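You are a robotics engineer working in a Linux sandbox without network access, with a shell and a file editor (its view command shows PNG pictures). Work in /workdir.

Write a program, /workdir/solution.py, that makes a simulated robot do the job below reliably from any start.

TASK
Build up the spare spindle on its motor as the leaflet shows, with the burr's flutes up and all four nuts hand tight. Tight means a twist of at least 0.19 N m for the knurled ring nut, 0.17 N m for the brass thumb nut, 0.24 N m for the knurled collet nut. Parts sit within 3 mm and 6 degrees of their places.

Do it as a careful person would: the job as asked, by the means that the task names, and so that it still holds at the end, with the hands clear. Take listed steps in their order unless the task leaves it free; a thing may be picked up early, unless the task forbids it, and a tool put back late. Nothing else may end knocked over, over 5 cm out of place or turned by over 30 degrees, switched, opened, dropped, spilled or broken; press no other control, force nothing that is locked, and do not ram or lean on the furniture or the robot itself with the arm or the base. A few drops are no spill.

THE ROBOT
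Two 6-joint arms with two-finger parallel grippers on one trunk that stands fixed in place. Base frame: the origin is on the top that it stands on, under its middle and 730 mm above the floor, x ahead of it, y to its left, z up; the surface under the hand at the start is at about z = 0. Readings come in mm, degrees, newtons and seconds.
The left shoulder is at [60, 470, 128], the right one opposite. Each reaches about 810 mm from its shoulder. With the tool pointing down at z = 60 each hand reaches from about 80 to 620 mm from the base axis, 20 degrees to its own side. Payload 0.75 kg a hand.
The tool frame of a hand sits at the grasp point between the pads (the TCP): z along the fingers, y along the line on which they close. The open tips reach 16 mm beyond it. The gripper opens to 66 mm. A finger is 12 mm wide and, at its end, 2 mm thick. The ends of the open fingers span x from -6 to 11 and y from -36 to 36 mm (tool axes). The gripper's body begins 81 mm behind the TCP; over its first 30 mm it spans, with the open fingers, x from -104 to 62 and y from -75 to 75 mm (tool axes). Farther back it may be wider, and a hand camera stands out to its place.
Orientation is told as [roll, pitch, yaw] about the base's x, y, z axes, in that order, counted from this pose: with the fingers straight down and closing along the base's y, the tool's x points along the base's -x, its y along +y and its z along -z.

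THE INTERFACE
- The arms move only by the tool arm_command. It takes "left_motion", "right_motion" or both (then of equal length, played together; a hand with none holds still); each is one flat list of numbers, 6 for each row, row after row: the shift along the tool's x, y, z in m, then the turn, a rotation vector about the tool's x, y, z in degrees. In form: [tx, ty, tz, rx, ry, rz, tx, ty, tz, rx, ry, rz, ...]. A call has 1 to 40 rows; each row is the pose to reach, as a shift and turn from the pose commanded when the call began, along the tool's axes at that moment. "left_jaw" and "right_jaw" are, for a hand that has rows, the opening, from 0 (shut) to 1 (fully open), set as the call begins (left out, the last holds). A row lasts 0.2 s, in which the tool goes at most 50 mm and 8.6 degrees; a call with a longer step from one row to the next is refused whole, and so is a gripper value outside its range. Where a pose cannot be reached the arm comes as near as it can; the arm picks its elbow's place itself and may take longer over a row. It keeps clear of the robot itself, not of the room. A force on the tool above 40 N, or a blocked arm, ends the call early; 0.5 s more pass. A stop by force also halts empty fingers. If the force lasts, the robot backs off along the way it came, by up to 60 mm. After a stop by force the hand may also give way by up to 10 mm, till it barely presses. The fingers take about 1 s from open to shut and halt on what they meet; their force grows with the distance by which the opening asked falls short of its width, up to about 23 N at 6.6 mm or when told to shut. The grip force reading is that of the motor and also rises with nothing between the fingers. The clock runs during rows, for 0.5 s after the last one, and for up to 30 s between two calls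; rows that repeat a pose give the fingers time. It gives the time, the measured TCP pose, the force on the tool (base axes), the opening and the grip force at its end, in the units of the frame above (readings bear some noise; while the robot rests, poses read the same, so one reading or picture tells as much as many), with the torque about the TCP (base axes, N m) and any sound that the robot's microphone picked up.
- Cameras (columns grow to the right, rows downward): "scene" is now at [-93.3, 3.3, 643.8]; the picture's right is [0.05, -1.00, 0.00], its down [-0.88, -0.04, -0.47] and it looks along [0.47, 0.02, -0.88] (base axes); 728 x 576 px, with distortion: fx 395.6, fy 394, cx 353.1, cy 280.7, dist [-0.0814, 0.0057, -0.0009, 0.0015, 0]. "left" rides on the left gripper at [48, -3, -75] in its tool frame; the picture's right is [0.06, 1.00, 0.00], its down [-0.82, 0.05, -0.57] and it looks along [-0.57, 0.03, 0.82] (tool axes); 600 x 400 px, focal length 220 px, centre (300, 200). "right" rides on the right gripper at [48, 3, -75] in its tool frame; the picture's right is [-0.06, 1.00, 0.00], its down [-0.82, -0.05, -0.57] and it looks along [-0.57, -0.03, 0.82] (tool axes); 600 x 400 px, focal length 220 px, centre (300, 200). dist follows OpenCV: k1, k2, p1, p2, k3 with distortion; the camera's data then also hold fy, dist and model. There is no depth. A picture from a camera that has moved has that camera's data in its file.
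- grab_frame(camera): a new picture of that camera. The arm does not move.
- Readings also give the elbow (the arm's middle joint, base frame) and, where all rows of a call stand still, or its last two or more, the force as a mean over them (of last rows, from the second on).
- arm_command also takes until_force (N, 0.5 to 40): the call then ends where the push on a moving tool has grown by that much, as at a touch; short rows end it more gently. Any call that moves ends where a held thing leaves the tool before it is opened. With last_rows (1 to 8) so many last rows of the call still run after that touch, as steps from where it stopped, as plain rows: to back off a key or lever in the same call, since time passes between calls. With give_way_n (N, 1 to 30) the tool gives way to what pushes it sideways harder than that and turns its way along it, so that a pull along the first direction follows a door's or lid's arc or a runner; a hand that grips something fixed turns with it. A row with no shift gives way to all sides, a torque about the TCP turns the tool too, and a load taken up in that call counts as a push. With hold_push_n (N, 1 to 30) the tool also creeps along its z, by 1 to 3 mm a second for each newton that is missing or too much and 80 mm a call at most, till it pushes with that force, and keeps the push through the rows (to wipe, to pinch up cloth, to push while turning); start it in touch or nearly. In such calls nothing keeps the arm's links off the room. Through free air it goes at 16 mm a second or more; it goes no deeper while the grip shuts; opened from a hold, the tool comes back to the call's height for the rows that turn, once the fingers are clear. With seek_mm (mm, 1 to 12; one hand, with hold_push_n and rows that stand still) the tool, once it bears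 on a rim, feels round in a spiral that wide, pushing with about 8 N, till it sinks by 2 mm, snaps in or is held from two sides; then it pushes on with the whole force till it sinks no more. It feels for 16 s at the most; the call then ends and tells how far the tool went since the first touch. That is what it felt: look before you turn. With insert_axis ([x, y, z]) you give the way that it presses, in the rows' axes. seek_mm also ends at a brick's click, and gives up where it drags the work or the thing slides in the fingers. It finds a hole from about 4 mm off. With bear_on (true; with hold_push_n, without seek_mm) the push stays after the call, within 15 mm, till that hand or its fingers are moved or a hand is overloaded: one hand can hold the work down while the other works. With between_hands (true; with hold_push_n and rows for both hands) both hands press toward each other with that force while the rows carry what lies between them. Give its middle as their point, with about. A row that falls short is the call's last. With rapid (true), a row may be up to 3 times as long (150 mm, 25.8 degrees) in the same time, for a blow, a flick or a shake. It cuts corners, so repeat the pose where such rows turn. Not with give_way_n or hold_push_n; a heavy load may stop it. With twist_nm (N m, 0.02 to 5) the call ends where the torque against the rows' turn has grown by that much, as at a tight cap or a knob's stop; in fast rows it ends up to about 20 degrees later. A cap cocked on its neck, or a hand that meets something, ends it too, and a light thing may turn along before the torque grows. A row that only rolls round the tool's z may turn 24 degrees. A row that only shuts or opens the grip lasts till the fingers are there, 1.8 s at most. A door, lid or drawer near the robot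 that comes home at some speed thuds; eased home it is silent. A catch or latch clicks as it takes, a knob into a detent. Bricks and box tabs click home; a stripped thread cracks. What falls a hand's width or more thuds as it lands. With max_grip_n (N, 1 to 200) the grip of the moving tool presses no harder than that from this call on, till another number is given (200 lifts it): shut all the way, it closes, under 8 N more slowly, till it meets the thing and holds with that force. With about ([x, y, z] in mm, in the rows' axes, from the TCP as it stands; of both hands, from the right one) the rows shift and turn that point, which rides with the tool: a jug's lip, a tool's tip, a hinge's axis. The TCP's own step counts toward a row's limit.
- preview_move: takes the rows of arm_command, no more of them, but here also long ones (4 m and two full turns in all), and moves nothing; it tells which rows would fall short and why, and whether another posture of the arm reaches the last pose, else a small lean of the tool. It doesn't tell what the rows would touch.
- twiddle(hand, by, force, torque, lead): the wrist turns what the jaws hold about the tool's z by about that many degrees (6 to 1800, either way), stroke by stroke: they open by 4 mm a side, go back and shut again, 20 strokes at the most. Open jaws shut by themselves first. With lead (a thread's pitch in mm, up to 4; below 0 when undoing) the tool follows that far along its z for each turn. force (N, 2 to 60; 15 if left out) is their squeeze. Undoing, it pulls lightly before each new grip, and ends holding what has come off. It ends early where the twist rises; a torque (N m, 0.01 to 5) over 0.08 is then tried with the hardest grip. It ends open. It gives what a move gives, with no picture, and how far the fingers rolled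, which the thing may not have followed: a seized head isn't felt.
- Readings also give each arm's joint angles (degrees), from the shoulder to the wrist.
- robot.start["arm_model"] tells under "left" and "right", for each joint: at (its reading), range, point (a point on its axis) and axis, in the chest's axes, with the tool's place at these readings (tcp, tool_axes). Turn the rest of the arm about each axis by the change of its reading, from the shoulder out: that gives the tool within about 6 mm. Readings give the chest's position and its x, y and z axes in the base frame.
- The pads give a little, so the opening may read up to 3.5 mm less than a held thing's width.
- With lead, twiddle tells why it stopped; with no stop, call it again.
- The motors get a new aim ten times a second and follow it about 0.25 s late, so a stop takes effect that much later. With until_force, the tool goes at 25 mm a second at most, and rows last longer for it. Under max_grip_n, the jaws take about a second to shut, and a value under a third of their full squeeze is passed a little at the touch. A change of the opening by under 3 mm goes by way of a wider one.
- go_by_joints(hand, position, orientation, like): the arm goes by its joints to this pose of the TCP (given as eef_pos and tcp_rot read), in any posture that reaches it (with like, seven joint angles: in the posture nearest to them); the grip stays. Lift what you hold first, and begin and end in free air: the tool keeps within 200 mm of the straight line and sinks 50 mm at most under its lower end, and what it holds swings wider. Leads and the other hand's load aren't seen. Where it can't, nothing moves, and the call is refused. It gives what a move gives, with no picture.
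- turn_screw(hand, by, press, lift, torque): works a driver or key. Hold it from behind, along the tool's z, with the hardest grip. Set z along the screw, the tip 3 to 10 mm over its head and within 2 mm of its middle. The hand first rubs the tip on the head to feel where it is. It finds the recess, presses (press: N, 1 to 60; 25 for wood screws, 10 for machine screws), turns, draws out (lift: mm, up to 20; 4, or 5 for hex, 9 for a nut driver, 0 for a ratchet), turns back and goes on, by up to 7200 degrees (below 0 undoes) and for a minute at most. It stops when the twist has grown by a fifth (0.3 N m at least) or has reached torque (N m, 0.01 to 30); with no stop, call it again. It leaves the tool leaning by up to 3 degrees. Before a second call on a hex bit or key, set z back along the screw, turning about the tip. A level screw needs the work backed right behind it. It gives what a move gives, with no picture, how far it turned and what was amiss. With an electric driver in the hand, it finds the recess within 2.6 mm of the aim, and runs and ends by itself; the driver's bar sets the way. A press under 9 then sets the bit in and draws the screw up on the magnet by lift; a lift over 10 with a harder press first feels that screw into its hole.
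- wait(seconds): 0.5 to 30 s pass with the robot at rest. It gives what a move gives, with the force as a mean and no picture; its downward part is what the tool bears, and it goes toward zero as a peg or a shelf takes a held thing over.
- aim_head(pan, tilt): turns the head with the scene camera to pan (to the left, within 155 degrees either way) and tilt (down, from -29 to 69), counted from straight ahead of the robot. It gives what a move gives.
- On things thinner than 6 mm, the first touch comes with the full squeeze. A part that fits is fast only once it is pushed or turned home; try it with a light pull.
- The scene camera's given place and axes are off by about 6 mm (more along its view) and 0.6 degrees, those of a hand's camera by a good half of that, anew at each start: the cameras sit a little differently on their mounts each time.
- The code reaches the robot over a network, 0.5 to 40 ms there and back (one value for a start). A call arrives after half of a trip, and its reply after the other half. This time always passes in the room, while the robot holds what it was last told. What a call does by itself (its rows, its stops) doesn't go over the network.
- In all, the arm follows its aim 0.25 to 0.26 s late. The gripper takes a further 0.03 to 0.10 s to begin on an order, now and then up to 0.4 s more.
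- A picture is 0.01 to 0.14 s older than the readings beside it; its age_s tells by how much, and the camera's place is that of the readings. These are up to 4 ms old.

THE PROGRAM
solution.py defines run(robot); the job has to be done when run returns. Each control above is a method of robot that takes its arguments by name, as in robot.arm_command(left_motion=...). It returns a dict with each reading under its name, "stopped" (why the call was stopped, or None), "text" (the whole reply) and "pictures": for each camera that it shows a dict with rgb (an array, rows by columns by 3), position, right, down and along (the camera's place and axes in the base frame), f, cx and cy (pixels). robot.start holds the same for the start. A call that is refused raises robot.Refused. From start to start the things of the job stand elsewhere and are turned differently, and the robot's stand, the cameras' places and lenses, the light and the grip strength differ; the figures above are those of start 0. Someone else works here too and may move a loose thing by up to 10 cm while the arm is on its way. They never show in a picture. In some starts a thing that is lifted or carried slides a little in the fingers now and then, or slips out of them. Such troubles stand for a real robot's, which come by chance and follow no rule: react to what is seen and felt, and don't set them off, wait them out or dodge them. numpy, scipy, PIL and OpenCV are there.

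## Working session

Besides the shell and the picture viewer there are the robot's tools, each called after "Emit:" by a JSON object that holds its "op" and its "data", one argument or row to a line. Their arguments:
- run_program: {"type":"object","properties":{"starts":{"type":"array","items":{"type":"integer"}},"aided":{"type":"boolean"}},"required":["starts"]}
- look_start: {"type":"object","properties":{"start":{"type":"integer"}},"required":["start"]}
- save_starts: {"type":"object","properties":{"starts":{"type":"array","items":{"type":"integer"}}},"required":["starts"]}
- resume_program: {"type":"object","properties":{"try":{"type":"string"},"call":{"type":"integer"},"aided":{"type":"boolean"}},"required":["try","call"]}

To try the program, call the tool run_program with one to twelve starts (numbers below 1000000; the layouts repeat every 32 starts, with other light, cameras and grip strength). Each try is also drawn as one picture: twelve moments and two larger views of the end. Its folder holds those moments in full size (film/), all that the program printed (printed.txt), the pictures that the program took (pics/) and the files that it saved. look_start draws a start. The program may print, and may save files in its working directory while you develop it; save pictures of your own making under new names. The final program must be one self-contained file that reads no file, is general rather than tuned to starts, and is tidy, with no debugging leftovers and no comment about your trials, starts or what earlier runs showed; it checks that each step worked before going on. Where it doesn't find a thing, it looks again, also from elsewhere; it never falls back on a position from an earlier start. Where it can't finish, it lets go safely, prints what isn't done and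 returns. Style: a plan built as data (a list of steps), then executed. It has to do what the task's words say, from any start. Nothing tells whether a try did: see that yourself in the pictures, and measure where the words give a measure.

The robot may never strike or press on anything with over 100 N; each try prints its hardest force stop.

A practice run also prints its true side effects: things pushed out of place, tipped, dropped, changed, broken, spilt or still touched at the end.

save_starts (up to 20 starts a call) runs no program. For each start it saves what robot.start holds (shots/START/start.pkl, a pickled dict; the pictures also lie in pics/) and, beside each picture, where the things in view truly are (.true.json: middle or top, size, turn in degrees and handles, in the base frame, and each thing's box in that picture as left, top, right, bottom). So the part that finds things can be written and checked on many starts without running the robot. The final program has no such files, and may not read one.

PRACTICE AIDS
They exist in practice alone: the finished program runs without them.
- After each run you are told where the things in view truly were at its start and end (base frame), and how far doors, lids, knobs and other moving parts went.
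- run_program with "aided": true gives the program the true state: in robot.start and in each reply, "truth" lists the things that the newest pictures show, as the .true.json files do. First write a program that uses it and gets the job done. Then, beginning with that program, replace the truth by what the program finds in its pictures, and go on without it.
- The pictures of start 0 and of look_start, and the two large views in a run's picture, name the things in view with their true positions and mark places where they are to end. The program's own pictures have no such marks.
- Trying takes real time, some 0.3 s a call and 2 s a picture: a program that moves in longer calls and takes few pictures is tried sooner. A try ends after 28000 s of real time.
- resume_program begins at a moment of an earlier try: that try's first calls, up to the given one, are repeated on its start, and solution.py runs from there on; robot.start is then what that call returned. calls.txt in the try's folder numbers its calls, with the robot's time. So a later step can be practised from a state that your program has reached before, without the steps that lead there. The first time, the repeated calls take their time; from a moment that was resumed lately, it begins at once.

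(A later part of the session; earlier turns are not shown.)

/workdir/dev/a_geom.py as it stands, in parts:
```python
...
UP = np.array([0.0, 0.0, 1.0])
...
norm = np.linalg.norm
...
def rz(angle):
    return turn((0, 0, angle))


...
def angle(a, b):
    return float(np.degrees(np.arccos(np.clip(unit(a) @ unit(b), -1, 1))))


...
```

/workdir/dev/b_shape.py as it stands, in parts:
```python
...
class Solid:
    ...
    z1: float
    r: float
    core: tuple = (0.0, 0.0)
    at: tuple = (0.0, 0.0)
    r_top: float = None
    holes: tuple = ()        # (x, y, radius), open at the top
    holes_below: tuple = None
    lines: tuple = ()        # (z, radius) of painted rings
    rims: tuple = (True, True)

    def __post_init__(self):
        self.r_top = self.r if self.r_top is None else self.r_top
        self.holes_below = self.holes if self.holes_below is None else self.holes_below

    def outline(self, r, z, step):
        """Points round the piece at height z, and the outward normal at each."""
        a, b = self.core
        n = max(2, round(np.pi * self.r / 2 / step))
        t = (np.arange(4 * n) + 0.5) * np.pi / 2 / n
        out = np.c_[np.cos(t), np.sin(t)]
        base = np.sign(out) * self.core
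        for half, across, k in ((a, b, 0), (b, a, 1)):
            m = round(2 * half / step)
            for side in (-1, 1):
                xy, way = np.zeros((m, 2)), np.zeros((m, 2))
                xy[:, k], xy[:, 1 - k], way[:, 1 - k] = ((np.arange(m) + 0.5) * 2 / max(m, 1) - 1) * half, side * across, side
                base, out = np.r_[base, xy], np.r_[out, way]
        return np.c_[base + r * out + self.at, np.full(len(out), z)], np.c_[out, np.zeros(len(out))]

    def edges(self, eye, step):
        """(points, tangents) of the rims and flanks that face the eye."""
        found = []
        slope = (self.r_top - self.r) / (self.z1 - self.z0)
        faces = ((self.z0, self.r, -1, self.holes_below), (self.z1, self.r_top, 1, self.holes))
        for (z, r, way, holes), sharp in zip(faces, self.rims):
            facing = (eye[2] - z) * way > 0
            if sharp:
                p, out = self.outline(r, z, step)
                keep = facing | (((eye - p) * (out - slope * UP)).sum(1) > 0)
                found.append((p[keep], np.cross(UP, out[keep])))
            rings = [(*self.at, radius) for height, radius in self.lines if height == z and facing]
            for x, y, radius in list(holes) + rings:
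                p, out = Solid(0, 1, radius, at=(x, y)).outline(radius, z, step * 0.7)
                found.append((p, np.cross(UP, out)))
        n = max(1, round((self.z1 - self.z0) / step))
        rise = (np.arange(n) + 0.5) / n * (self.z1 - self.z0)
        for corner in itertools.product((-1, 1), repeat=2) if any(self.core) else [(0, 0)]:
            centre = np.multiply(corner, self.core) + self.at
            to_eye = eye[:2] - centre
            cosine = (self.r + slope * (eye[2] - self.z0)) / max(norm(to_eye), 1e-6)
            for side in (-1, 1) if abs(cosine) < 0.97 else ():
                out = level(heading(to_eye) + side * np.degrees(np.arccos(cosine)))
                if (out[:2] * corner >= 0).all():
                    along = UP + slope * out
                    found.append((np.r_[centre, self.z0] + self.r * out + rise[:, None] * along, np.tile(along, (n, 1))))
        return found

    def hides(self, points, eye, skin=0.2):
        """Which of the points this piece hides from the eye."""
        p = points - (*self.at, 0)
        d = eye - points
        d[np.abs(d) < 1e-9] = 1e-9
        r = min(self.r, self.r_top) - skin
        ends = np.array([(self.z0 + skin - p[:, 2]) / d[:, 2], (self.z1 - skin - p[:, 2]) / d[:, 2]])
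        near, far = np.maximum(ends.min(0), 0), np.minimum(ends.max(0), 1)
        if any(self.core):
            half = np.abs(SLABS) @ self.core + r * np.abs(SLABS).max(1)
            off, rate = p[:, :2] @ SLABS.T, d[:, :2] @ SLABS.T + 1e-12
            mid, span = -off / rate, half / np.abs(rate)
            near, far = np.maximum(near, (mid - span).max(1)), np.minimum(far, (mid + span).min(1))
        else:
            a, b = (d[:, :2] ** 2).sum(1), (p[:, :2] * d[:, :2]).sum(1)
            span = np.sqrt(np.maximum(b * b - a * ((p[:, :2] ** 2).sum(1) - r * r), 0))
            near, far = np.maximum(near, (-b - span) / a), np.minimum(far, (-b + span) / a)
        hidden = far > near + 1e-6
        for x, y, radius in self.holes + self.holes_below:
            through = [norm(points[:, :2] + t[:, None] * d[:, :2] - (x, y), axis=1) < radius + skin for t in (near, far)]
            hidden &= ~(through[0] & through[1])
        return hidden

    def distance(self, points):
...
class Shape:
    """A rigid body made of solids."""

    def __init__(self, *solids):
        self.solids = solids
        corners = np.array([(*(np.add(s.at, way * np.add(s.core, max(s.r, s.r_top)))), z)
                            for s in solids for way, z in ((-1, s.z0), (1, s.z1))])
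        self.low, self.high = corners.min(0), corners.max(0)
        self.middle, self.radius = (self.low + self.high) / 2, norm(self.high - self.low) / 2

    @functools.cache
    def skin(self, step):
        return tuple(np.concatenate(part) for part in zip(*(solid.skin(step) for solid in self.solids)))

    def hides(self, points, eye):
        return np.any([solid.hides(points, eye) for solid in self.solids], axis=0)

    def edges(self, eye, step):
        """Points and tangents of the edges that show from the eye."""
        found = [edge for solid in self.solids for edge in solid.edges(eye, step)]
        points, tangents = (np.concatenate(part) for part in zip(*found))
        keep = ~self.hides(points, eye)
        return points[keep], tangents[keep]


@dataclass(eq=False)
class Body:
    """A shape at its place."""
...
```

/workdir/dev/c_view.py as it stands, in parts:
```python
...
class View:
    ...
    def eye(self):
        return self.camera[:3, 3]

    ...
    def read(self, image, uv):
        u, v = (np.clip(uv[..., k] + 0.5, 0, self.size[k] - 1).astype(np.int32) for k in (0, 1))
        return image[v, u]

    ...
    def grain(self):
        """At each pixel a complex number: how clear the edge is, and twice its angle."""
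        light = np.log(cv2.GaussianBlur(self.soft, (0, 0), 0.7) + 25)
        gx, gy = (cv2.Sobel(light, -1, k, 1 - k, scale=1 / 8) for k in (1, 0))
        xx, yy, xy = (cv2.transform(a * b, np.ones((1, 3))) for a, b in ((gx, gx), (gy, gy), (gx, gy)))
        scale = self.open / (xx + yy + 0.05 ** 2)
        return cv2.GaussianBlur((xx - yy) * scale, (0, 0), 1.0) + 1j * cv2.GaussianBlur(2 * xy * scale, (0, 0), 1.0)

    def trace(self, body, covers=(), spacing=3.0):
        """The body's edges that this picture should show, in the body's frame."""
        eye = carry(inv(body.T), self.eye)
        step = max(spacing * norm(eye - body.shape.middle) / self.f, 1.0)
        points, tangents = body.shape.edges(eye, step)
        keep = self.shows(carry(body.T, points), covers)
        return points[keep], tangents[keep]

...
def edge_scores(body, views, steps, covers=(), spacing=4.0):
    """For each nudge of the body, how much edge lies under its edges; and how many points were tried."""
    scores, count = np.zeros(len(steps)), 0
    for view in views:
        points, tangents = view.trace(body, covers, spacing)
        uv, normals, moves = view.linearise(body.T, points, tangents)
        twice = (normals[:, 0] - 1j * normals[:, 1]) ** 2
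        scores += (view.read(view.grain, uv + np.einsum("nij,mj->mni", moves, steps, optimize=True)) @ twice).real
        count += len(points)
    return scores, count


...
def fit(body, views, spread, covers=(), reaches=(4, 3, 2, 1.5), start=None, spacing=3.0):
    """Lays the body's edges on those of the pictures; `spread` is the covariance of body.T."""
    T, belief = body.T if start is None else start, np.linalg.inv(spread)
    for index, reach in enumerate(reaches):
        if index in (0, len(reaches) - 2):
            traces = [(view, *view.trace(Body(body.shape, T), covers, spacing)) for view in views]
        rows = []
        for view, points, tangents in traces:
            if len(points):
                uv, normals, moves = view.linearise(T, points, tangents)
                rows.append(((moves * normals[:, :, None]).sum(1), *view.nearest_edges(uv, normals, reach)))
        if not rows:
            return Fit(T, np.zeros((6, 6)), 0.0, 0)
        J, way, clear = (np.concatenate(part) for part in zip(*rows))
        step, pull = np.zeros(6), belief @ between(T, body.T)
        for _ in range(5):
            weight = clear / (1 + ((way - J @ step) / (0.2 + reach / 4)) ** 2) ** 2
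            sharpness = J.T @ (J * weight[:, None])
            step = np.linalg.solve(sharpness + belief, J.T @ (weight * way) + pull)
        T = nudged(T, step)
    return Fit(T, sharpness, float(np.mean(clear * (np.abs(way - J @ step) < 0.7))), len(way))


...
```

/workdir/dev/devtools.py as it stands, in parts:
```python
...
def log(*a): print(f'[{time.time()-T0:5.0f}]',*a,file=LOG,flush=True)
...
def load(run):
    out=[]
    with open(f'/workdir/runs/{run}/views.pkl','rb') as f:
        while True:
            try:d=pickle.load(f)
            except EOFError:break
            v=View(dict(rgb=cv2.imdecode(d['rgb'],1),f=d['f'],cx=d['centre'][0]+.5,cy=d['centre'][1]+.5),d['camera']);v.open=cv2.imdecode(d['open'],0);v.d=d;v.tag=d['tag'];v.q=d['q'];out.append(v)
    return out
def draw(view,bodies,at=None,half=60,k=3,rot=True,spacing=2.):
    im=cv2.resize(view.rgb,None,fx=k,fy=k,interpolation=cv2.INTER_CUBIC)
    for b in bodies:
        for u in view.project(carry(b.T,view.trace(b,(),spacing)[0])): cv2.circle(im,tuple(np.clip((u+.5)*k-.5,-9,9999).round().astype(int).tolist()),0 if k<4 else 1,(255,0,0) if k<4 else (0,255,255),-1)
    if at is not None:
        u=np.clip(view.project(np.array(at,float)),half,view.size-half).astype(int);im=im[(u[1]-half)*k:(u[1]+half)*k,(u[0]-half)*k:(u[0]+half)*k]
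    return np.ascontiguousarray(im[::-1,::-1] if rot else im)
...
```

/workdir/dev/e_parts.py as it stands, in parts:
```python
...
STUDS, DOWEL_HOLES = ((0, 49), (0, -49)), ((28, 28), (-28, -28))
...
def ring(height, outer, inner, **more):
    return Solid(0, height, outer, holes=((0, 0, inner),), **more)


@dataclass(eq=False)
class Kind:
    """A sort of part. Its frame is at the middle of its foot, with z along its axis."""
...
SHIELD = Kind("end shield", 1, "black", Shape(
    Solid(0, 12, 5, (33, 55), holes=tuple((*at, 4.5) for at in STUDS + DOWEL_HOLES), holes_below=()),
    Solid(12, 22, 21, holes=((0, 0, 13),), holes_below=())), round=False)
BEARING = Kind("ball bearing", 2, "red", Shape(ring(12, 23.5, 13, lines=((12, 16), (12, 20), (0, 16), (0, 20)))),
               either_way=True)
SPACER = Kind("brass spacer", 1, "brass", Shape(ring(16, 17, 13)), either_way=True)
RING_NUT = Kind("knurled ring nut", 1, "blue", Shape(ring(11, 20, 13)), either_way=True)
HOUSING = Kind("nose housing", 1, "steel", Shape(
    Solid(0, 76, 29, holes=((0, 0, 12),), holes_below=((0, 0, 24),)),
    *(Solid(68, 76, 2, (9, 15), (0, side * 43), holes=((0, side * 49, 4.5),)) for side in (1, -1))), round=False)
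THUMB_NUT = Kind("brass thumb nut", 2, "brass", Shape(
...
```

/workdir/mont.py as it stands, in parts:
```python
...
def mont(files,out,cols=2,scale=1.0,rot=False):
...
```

View /tmp/m.png

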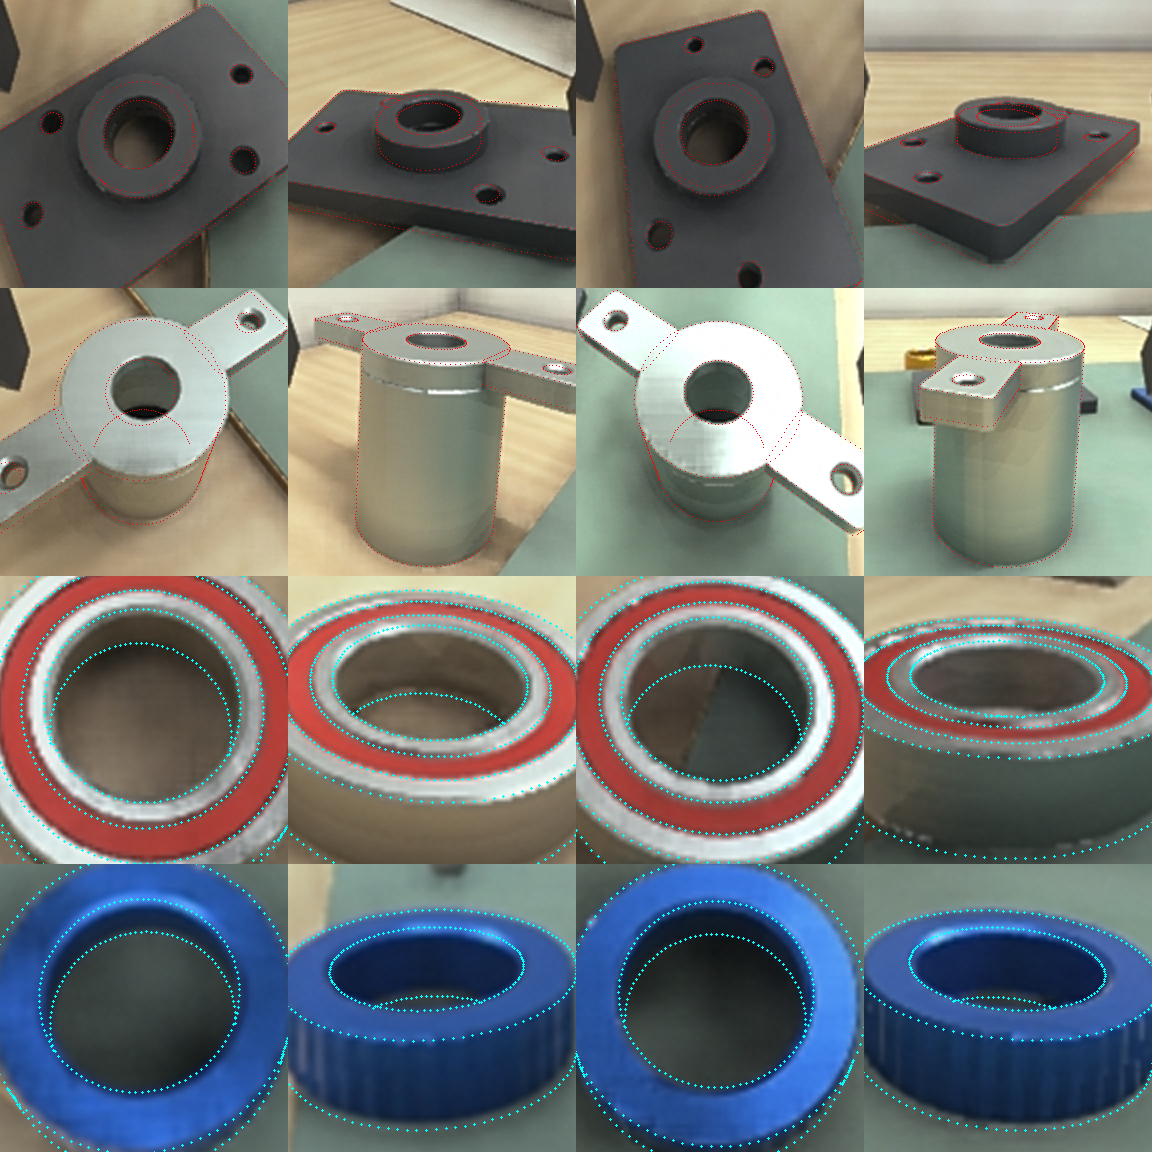

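```bash
cd /workdir/dev; python3 - <<'E'
s=open('b_shape.py').read()
s=s.replace('''        for x, y, radius in self.holes + self.holes_below:
            through = [norm(points[:, :2] + t[:, None] * d[:, :2] - (x, y), axis=1) < radius + skin for t in (near, far)]
            hidden &= ~(through[0] & through[1])
        return hidden
''','''        for (x, y, above), (_, _, below) in zip(self.holes, self.holes_below):
            ends = points + np.array([near, far])[:, :, None] * d
            bore = np.where(ends[..., 2] > (self.z0 + self.z1) / 2, above, below) + skin
            hidden &= (np.hypot(ends[..., 0] - x, ends[..., 1] - y) > bore).any(0)
        return hidden
''')
s=s.replace('''                p, out = self.outline(r, z, step)
                keep''','''                p, out = self.outline(r, z + self.bevel * (way < 0), step)
                keep''')
s=s.replace('''p, out = Solid(0, 1, radius, at=(x, y)).outline(radius, z, step * 0.7)''','''p, out = Solid(0, 1, radius, at=(x, y)).outline(radius, z + self.bevel * (way < 0), step * 0.7)''')
s=s.replace('''    rims: tuple = (True, True)
''','''    rims: tuple = (True, True)
    bevel: float = 0.0       # by which the lower edges seem to stand above the foot
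''')
s=s.replace('''        a, b = self.core
        n = max(2, round(np.pi * self.r / 2 / step))
        t = (np.arange(4 * n) + 0.5) * np.pi / 2 / n
        out = np.c_[np.cos(t), np.sin(t)]
        base = np.sign(out) * self.core
        for half, across, k in ((a, b, 0), (b, a, 1)):
            m = round(2 * half / step)
            for side in (-1, 1):
                xy, way = np.zeros((m, 2)), np.zeros((m, 2))
                xy[:, k], xy[:, 1 - k], way[:, 1 - k] = ((np.arange(m) + 0.5) * 2 / max(m, 1) - 1) * half, side * across, side
                base, out = np.r_[base, xy], np.r_[out, way]
        return np.c_[base + r * out + self.at, np.full(len(out), z)], np.c_[out, np.zeros(len(out))]
''','''        base, out = round_about(self.core, self.r, step)
        return base + r * out + (*self.at, z), out
''')
s=s.replace('''@dataclass
class Solid:''','''@functools.cache
def round_about(core, radius, step):
    """Points of a rectangle, and normals that lead from them to evenly spread points of its swollen outline."""
    count = max(2, round(np.pi * radius / 2 / step))
    turned = (np.arange(4 * count) + 0.5) * np.pi / 2 / count
    out = np.c_[np.cos(turned), np.sin(turned), 0 * turned]
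    base = np.sign(out) * (*core, 0)
    for k, side in itertools.product((0, 1), (-1, 1)):
        count = round(2 * core[k] / step)
        way = np.tile(side * np.eye(3)[1 - k], (count, 1))
        along = np.outer((np.arange(count) + 0.5) * 2 / max(count, 1) - 1, core[k] * np.eye(3)[k])
        base, out = np.r_[base, along + way * core[1 - k]], np.r_[out, way]
    return base, out


@dataclass
class Solid:''')
s=s.replace("found.append((p[keep], np.cross(UP, out[keep])))","found.append((p[keep], out[keep] @ QUARTER_TURN))").replace("found.append((p, np.cross(UP, out)))","found.append((p, out @ QUARTER_TURN))")
s=s.replace("SLABS = ","QUARTER_TURN = rz(-90)\nSLABS = ")
open('b_shape.py','w').write(s)
s=open('c_view.py').read()
s=s.replace("step = max(spacing * norm(eye - body.shape.middle) / self.f, 1.0)","step = 1.2 ** round(math.log(max(spacing * norm(eye - body.shape.middle) / self.f, 1.0), 1.2))")
s=s.replace('''        scores += (view.read(view.grain, uv + np.einsum("nij,mj->mni", moves, steps, optimize=True)) @ twice).real
''','''        if len(points):
            moved = cv2.gemm(steps.astype(np.float32), moves.reshape(-1, 6).T.astype(np.float32), 1, None, 0)
            found = cv2.remap(view.grain, moved.reshape(len(steps), -1, 2) + uv.astype(np.float32), None, cv2.INTER_NEAREST)
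            scores += np.einsum("mnk,nk->m", found, twice)
''').replace('''        twice = (normals[:, 0] - 1j * normals[:, 1]) ** 2
''','''        twice = np.c_[normals[:, 0] ** 2 - normals[:, 1] ** 2, 2 * normals[:, 0] * normals[:, 1]].astype(np.float32)
''')
s=s.replace('''        return cv2.GaussianBlur((xx - yy) * scale, (0, 0), 1.0) + 1j * cv2.GaussianBlur(2 * xy * scale, (0, 0), 1.0)''','''        return cv2.GaussianBlur(cv2.merge([(xx - yy) * scale, 2 * xy * scale]), (0, 0), 1.0)''').replace("At each pixel a complex number: how clear the edge is, and twice its angle.","At each pixel a vector: its length tells how clear the edge is, its angle is twice the edge's.")
open('c_view.py','w').write(s)
s=open('e_parts.py').read()
s=s.replace("return Solid(0, height, outer, holes=((0, 0, inner),), **more)","return Solid(0, height, outer, holes=((0, 0, inner),), bevel=0.8, **more)")
s=s.replace('''    Solid(0, 12, 5, (33, 55), holes=tuple((*at, 4.5) for at in STUDS + DOWEL_HOLES), holes_below=()),
    Solid(12, 22, 21, holes=((0, 0, 13),), holes_below=())), round=False)''','''    Solid(0, 10.2, 5, (33, 54.8), holes=tuple((*at, 4.3) for at in STUDS) + tuple((*at, 5) for at in DOWEL_HOLES),
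          holes_below=()),
    Solid(10.2, 22, 23, holes=((0, 0, 13.5),), holes_below=())), round=False)''')
s=s.replace("ring(12, 23.5, 13, lines=((12, 16), (12, 20), (0, 16), (0, 20)))","ring(12, 23.3, 12.8, lines=((12, 15.8), (12, 19.9), (0, 15.8), (0, 19.9)))").replace("ring(11, 20, 13)","ring(11, 19.7, 12.8)")
s=s.replace('''    Solid(0, 76, 29, holes=((0, 0, 12),), holes_below=((0, 0, 24),)),
    *(Solid(68, 76, 2, (9, 15), (0, side * 43), holes=((0, side * 49, 4.5),)) for side in (1, -1))), round=False)''','''    Solid(0, 76, 29, holes=((0, 0, 11.8),), holes_below=((0, 0, 24.4),), bevel=0.5),
    *(Solid(66.3, 76, 2, (9, 15), (0, side * 43), holes=((0, side * 49, 4.9),), holes_below=((0, side * 49, 3.8),))
      for side in (1, -1))), round=False)''')
open('e_parts.py','w').write(s)
E
export OPENBLAS_NUM_THREADS=1; time python3 shapefit.py dust burr spacer thumb collet dowel | cut -c1-110
```

```text
dust ring
   41 0 0 True [ 0.1 -0.   0.3] 0.69 411 4
   36 26 26 False [ 0.2  1.8 -1.7] 0.48 263 4
   32 0 0 True [0.1 0.4 0.6] 0.69 407 4
   34 0 0 True [0.4 0.4 0.1] 0.58 390 4
      (0.0, 'flank', 19.0, 0.0) dr,dz [-0.22 -0.  ] 136 0.76
      (0.0, 'flank', 19.0, 1.0) dr,dz [-0.17  0.  ] 134 0.75
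      (0.0, 'hole', 0.0, 0.0, 11.5, 0.8) dr,dz [-0.35  0.55] 569 0.66
      (0.0, 'hole', 0.0, 0.0, 11.5, 10.0) dr,dz [-0.44 -0.19] 1411 0.57
      (0.0, 'rim', 19.0, 0.8) dr,dz [-0.27 -0.02] 648 0.71
      (0.0, 'rim', 19.0, 10.0) dr,dz [-0.05 -0.06] 1609 0.73
gold trimming burr
   41 0 47 False [2.7 4.4 2.8] 0.49 65 4
   36 0 0 True [-0.9  0.6 12.2] 0.45 28 4
   32 0 0 True [-1.1 -0.  12.2] 0.47 69 4
   34 0 0 True [-0.6 -0.1 12.1] 0.54 62 4
      (0.0, 'flank', 3.0, 0.0) dr,dz [-0.06 -0.  ] 539 0.59
      (0.0, 'flank', 3.0, 1.0) dr,dz [0.11 0.  ] 424 0.44
      (0.0, 'rim', 3.0, 0.0) dr,dz [0.8  0.26] 126 0.7
      (1.0, 'flank', 4.5, 0.0) dr,dz [-0.33  0.  ] 62 0.66
      (1.0, 'flank', 4.5, 1.0) dr,dz [-0.34 -0.  ] 81 0.7
      (1.0, 'rim', 4.5, 36.0) dr,dz [0.19 0.16] 199 0.41
      (1.0, 'rim', 4.5, 41.0) dr,dz [-0.03 -0.25] 292 0.42
      (2.0, 'flank', 3.8, 0.0) dr,dz [0.22 0.  ] 283 0.69
      (2.0, 'flank', 3.8, 1.0) dr,dz [-0.14 -0.  ] 284 0.31
brass spacer
   41 0 0 True [-0.5 -0.4  0.2] 0.68 416 4
   36 0 0 True [-0.3  0.3  0.1] 0.41 298 4
   32 0 0 True [ 0.3 -0.5 -0.1] 0.65 387 4
      (0.0, 'flank', 17.0, 0.0) dr,dz [-0.06  0.  ] 166 0.51
      (0.0, 'flank', 17.0, 1.0) dr,dz [-0.03 -0.  ] 172 0.55
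      (0.0, 'hole', 0.0, 0.0, 13.0, 0.8) dr,dz [-0.03  0.29] 369 0.63
      (0.0, 'hole', 0.0, 0.0, 13.0, 16.0) dr,dz [0.16 0.21] 1263 0.53
      (0.0, 'rim', 17.0, 0.8) dr,dz [-0.3  -0.24] 496 0.68
      (0.0, 'rim', 17.0, 16.0) dr,dz [-0.05 -0.2 ] 1164 0.65
brass thumb nut
   41 0 0 True [ 0.6 -1.2 -0.4] 0.65 132 3
   41 90 89 False [ 0.5 -0.8 -0.3] 0.7 77 3
   36 0 0 True [-0.2 -0.  -0.6] 0.4 127 4
   32 0 0 True [ 0.2 -0.2 -0.6] 0.57 152 4
   34 0 0 True [-0.1 -1.1 -0.6] 0.69 108 2
   34 180 180 True [ 0.4  0.6 -0.5] 0.64 202 4
      (0.0, 'flank', 7.0, 0.0) dr,dz [ 0.15 -0.  ] 18 0.72
      (0.0, 'flank', 7.0, 1.0) dr,dz [ 0.23 -0.  ] 18 0.67
      (0.0, 'hole', 0.0, 0.0, 3.5, 0.0) dr,dz [0.16 0.02] 144 0.53
      (0.0, 'rim', 7.0, 0.0) dr,dz [-0.08  0.17] 292 0.78
      (0.0, 'rim', 7.0, 4.0) dr,dz [ 0.07 -0.14] 89 0.76
      (1.0, 'flank', 11.0, 0.0) dr,dz [-0.13 -0.  ] 172 0.76
      (1.0, 'flank', 11.0, 1.0) dr,dz [-0.13 -0.  ] 207 0.74
      (1.0, 'hole', 0.0, 0.0, 3.5, 15.0) dr,dz [-0.19  0.11] 428 0.74
      (1.0, 'rim', 11.0, 15.0) dr,dz [-0.46 -0.  ] 1027 0.75
      (1.0, 'rim', 11.0, 4.0) dr,dz [-0.38  0.2 ] 668 0.7
knurled collet nut
   41 90 90 True [ 0.3 -0.   0.6] 0.46 195 4
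   36 0 0 True [ 1.2 -0.   0.4] 0.48 196 3
   32 0 0 True [0.  1.2 0.6] 0.65 246 4
   34 0 1 True [0.  0.4 0.1] 0.57 270 4
      (0.0, 'flank', 16.0, 0.0) dr,dz [-0.07  0.  ] 270 0.74
      (0.0, 'flank', 16.0, 1.0) dr,dz [-0.12 -0.  ] 272 0.68
      (0.0, 'hole', 0.0, 0.0, 11.0, 0.0) dr,dz [-0.07  0.93] 84 0.8
      (0.0, 'rim', 16.0, 0.0) dr,dz [-0.52  0.34] 652 0.67
      (0.0, 'rim', 16.0, 20.0) dr,dz [-0.49  0.11] 809 0.59
      (1.0, 'flank', 15.0, 0.0) dr,dz [-0.11 -0.  ] 46 0.43
      (1.0, 'flank', 15.0, 1.0) dr,dz [-0.35 -0.  ] 52 0.44
      (1.0, 'hole', 0.0, 0.0, 5.5, 24.0) dr,dz [0.07 0.08] 566 0.74
      (1.0, 'rim', 15.0, 24.0) dr,dz [-0.44 -0.01] 1176 0.61
spring collet
   41 83 84 False [0.1 0.  0.4] 0.58 58 4
   36 0 91 False [  5.7   1.6 -10.1] 0.25 -6 3
   32 0 0 True [-0.2 -0.1 -0.6] 0.68 120 4
   34 0 0 True [ 0.2  0.4 -0.7] 0.6 87 4
      (0.0, 'flank', 6.0, 0.0) dr,dz [ 0.12 -0.02] 186 0.81
      (0.0, 'flank', 6.0, 1.0) dr,dz [ 0.09 -0.01] 216 0.77
      (0.0, 'hole', 0.0, 0.0, 3.5, 0.0) dr,dz [1.05 0.09] 32 0.75
      (0.0, 'rim', 6.0, 0.0) dr,dz [0.09 0.45] 187 0.81
      (1.0, 'flank', 8.5, 0.0) dr,dz [-0.17 -0.  ] 86 0.87
      (1.0, 'flank', 8.5, 1.0) dr,dz [-0.18  0.  ] 90 0.87
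      (1.0, 'hole', 0.0, 0.0, 3.5, 27.0) dr,dz [-0.34 -0.28] 332 0.67
      (1.0, 'rim', 8.5, 27.0) dr,dz [-0.44  0.19] 556 0.56
steel dowel
   41 0 0 True [ 0.3  0.1 -0.2] 0.65 95 4
   36 0 0 True [-0.7 -1.8 -0.1] 0.6 53 4
   32 0 0 True [ 0.8 -1.1 -0.2] 0.6 70 4
   32 0 0 True [ 0.   0.4 -0.2] 0.57 62 4
   34 0 0 True [-0.1  0.4 -0.1] 0.64 29 3
   34 0 0 True [-0.2  0.3 -0.1] 0.82 81 5
      (0.0, 'flank', 4.0, 0.0) dr,dz [-0.07  0.  ] 571 0.8
      (0.0, 'flank', 4.0, 1.0) dr,dz [-0.09 -0.  ] 608 0.76
      (0.0, 'rim', 4.0, 0.0) dr,dz [-0.37  0.98] 223 0.67
      (0.0, 'rim', 4.0, 30.0) dr,dz [-0.13 -0.3 ] 487 0.66
real	0m27.944s
user	0m26.662s
sys	0m1.042s
```

View /tmp/m.png

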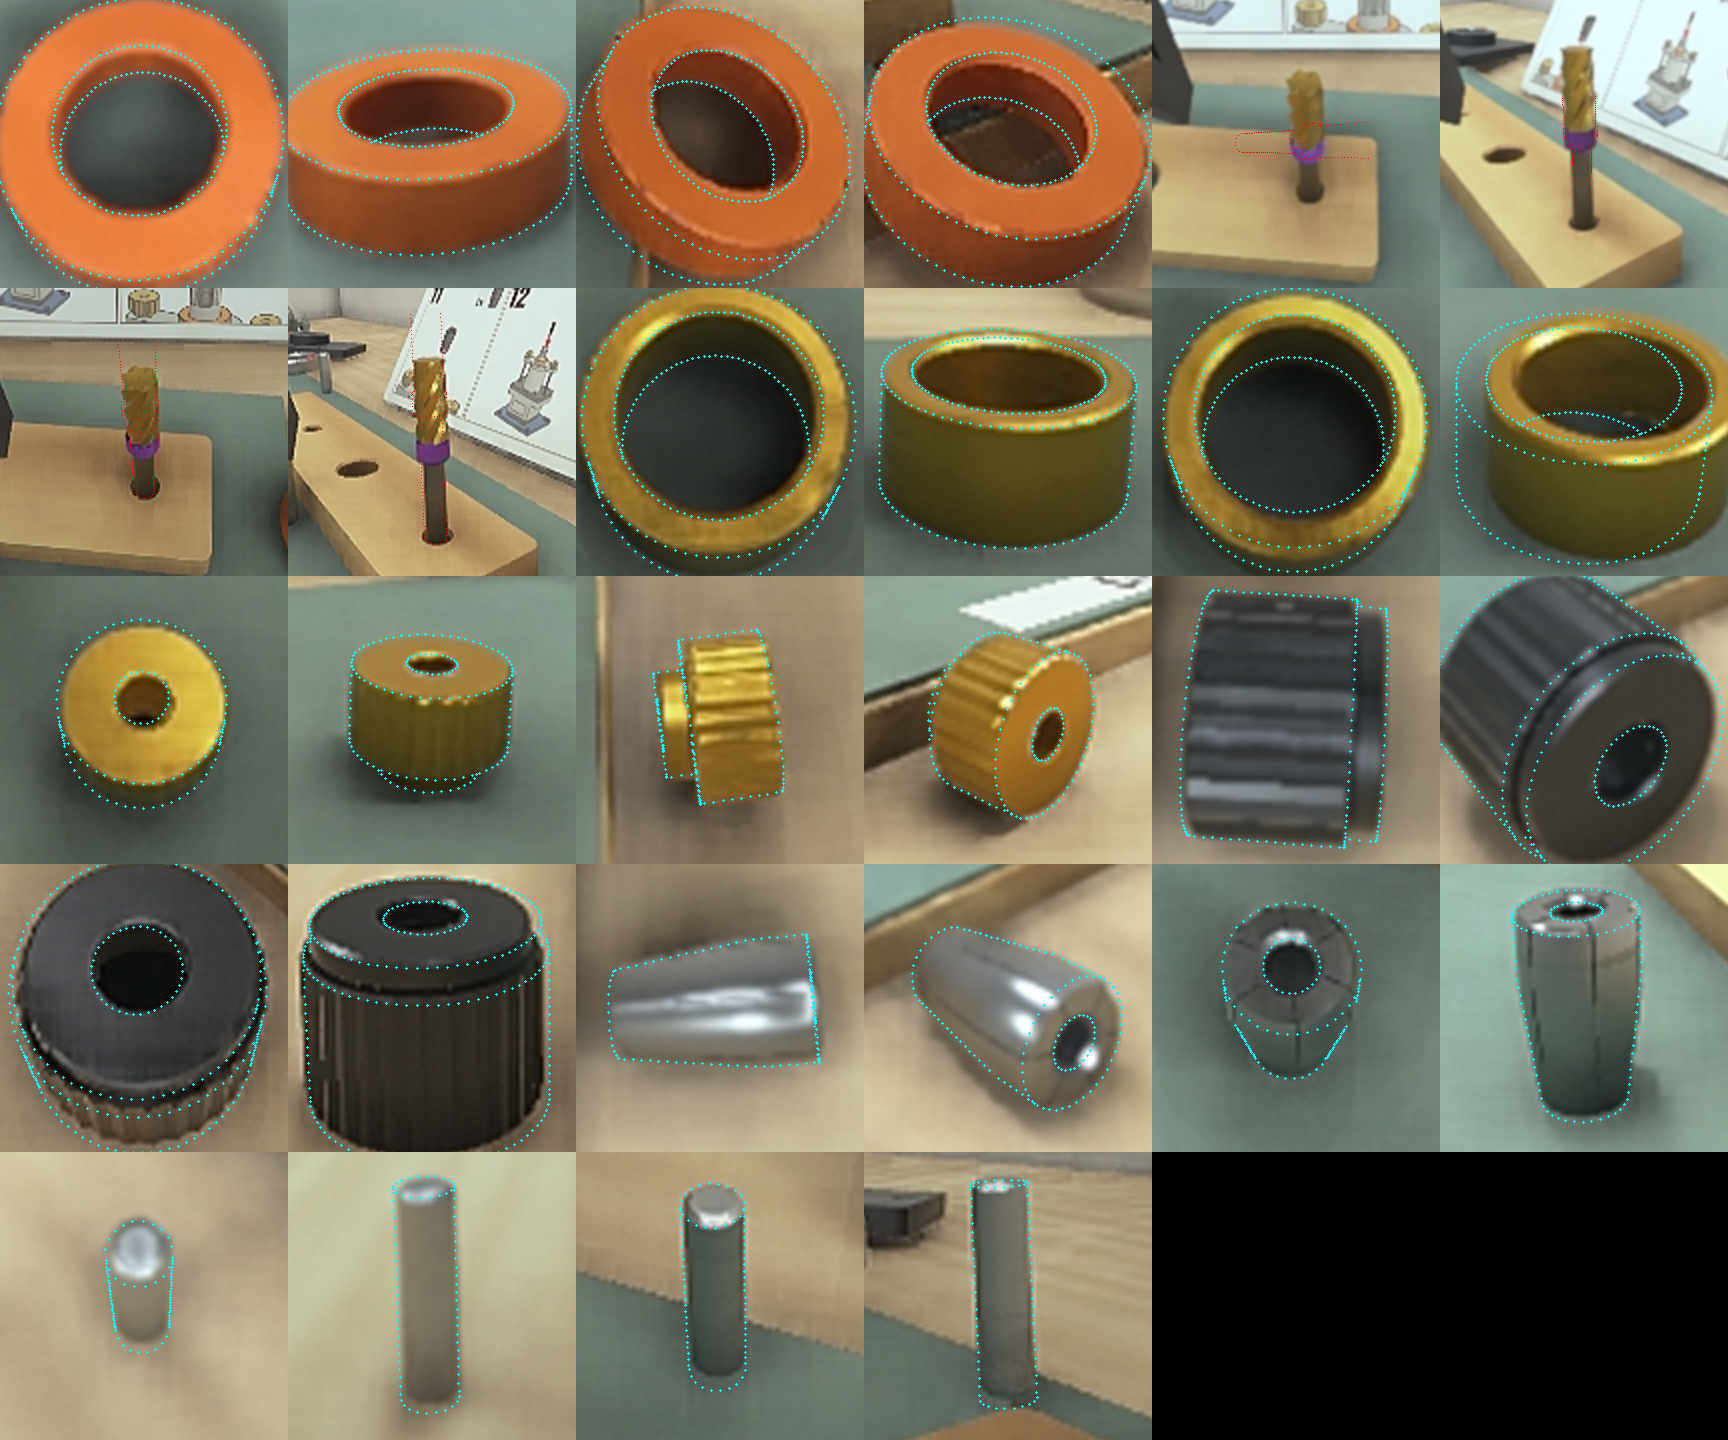

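```bash
cd /workdir; grep -v "step\|down\|^left_\|^rig" runs/008_start36/log.txt | cut -c9-140 | head -44; cat > /tmp/t10.py <<'E'
import sys;sys.path.insert(0,'/workdir/dev')
import os;os.chdir('/tmp')
from devtools import *
V=load('008_start36');rig=Body(RIG,np.eye(4))
vs=[v for v in V if v.tag in('brass spacer',)]
mont([draw(v,[rig],None,k=1,spacing=4) for v in vs],'/tmp/m.png',2,1.3)
E
python3 /tmp/t10.py
```

```text
stand [-288.41  -31.18    0.  ]
left survey True 0.9 [ 2.18  1.31 -0.27  0.67 -0.57  0.97] drift [-0.01 -0.01  0.   -0.    0.   -0.  ] t 10.3 0.2
left survey True 0.93 [ 1.54  0.98 -0.14  0.07  0.11 -0.05] drift [-0.16 -0.26  0.07 -0.02  0.01  0.02] t 12.2 0.0
left survey True 0.56 [-1.6  -0.13  0.19  0.   -0.01  0.13] drift [ 0.19 -0.05 -0.11  0.03  0.01 -0.11] t 15.1 0.0
left survey True 0.83 [-0.72  0.33 -0.45  0.   -0.01  0.  ] drift [ 0.18 -0.14  0.28  0.   -0.03 -0.02] t 16.8 0.1
left survey True 0.91 [ 0.63 -1.07  1.63 -0.13 -0.02  0.07] drift [ 0.03  0.29 -0.28  0.07 -0.02 -0.03] t 18.7 0.1
left [ 4.83 -2.95 -3.35 -0.23 -0.13 -0.39 -0.11 -0.67  0.41  0.19  0.39  0.06 -0.88 -1.86  0.02 -0.14  0.24  1.36  0.06  0.57  0.78 
right survey True 0.86 [ 8.89 -2.05  0.58 -2.04 -1.35 -0.67] drift [-0.02  0.02 -0.    0.    0.    0.  ] t 24.3 0.2
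right survey True 0.81 [ 0.19  1.79  0.59 -0.22  0.09  0.23] drift [ 0.02 -0.09  0.02  0.02 -0.01 -0.03] t 26.1 0.0
right survey True 0.8 [ 2.48 -1.57 -0.28  0.05 -0.17 -0.19] drift [-0.47 -0.13  0.22 -0.01  0.09  0.09] t 28.9 0.0
right survey True 0.72 [ 0.89 -0.72  0.06  0.4   0.09 -0.41] drift [-0.31 -0.02 -0.34 -0.08  0.01  0.07] t 30.8 0.1
right survey True 0.82 [-1.41 -1.5  -0.07 -0.08  0.27 -0.18] drift [ 0.29  0.38 -0.22  0.05 -0.15  0.07] t 32.8 0.1
right [-11.1    4.72  -1.11  -0.18   0.51  -0.35  -0.6   -1.04  -0.59  -0.15  -2.69  -0.11  -0.45  -1.04   0.1    0.58  -1.33  -1.09
right steel dowel True 0.78 [ 0.76 -0.58 -0.19  0.11  0.19  0.01] drift [-0.04  0.09 -0.14 -0.02 -0.06  0.02] t 37.2 0.1
right steel dowel True 0.83 [ 1.75  1.2  -3.54  1.66 -0.12  0.13] drift [-0.25 -0.22 -0.06 -0.11  0.04  0.03] t 44.3 0.2
right dust ring True 0.65 [ 0.53  0.84 -0.27 -0.11 -0.05 -0.02] drift [-0.11 -0.22  0.18  0.07  0.02  0.02] t 53.4 0.1
right dust ring True 0.43 [-0.07  0.32 -0.03 -0.04 -0.01 -0.08] drift [ 0.06 -0.16  0.04  0.   -0.    0.07] t 58.8 0.0
right spring collet True 0.35 [0.86 0.7  2.28 0.13 0.19 0.09] drift [-0.32 -0.28 -0.92 -0.09 -0.09 -0.03] t 64.2 0.1
right spring collet True 0.82 [-0.33  0.14  0.74 -0.2   0.15 -0.14] drift [ 0.21  0.01 -0.2   0.1  -0.07  0.07] t 69.1 0.1
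right gold trimming burr True 0.84 [-0.47 -0.02 -1.08 -0.08 -0.03 -0.07] drift [ 0.29 -0.14  0.61  0.02  0.01  0.05] t 75.4 0.1
right gold trimming burr True 0.66 [-1.05  0.79 -0.4  -0.24 -0.13 -0.03] drift [ 0.47 -0.55  0.39  0.14  0.08  0.06] t 80.6 0.1
right brass thumb nut True 0.87 [ 0.05  0.17 -0.76 -0.01 -0.11 -0.16] drift [ 0.07 -0.12  0.46 -0.01  0.04  0.1 ] t 87.4 0.1
right brass thumb nut True 0.46 [-0.14  0.11  0.13 -0.11 -0.07  0.12] drift [ 0.09 -0.07 -0.1   0.08  0.04 -0.07] t 92.9 0.0
right knurled collet nut True 0.77 [-0.73  0.22  0.4   0.08  0.01  0.01] drift [ 0.28 -0.1  -0.12 -0.04 -0.02 -0.  ] t 97.7 0.1
right knurled collet nut True 0.9 [-0.16  0.47 -0.02 -0.24  0.29 -0.1 ] drift [ 0.12 -0.09  0.13  0.17 -0.19  0.07] t 102.9 0.1
left end shield False 0.51 [0. 0. 0. 0. 0. 0.] drift [0. 0. 0. 0. 0. 0.] t 110.9 0.0
left end shield True 0.78 [ 0.94 -0.36 -1.95  0.4  -0.34  0.17] drift [ 0.01  0.04 -0.03 -0.   -0.   -0.02] t 115.3 0.1
left ball bearing True 0.92 [ 0.46  0.28 -1.5   0.11  0.3  -0.2 ] drift [-0.05 -0.22  0.26 -0.07 -0.08  0.08] t 123.2 0.1
left ball bearing True 0.83 [-0.18 -0.85  1.62 -0.09 -0.64  0.11] drift [-0.15  0.2  -0.24  0.05  0.14 -0.07] t 126.6 0.0
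left brass spacer True 0.56 [ 0.26 -0.09 -0.32 -0.29  0.   -0.12] drift [-0.    0.28 -0.36  0.24 -0.    0.08] t 130.4 0.1
left brass spacer True 0.51 [-0.92 -0.24  0.6   0.15  0.03  0.06] drift [ 0.2  -0.02 -0.18 -0.08 -0.03 -0.06] t 136.7 0.0
left nose housing False 0.67 [0. 0. 0. 0. 0. 0.] drift [0. 0. 0. 0. 0. 0.] t 142.4 0.0
left nose housing False 0.72 [0. 0. 0. 0. 0. 0.] drift [0. 0. 0. 0. 0. 0.] t 147.1 0.0
left knurled ring nut True 0.85 [-0.68 -0.3   0.24  0.04  0.02  0.1 ] drift [ 0.37  0.1  -0.03 -0.04 -0.02 -0.07] t 155.7 0.0
left knurled ring nut True 0.48 [ 2.03 -0.74 -0.88 -0.02  0.01  0.2 ] drift [-0.89  0.48  0.45  0.04  0.01 -0.09] t 161.6 0.0
arrive [-1.2  -1.37 -0.91  0.69 -0.45  0.2 ] [-0.04 -0.08  0.01  0.36 -0.16 -0.14] [0.2  0.5  0.45 0.35 0.4  0.3 ]
reset [ 2.3   0.65  3.55 -0.33  0.86  0.  ] 0.6999999999999886 time: 178.0
arrive [ 0.34  1.85  4.77 -0.9   1.32 -0.03] [-0.06 -0.99  0.08 -0.08 -0.26 -0.12] [0.12 0.49 0.39 0.2  0.34 0.21]
reset [-0.5   0.57  1.18  0.15 -0.3   0.2 ] 0.700000000000017 time: 190.3
arrive [-0.42 -0.61  1.7  -0.19  0.25 -0.06] [ 0.1  -0.81 -0.27 -0.19 -0.12  0.17] [0.05 0.43 0.31 0.12 0.08 0.22]
reset [ 1.21  0.09  1.19  0.2   0.25 -0.13] 0.700000000000017 time: 202.8
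```

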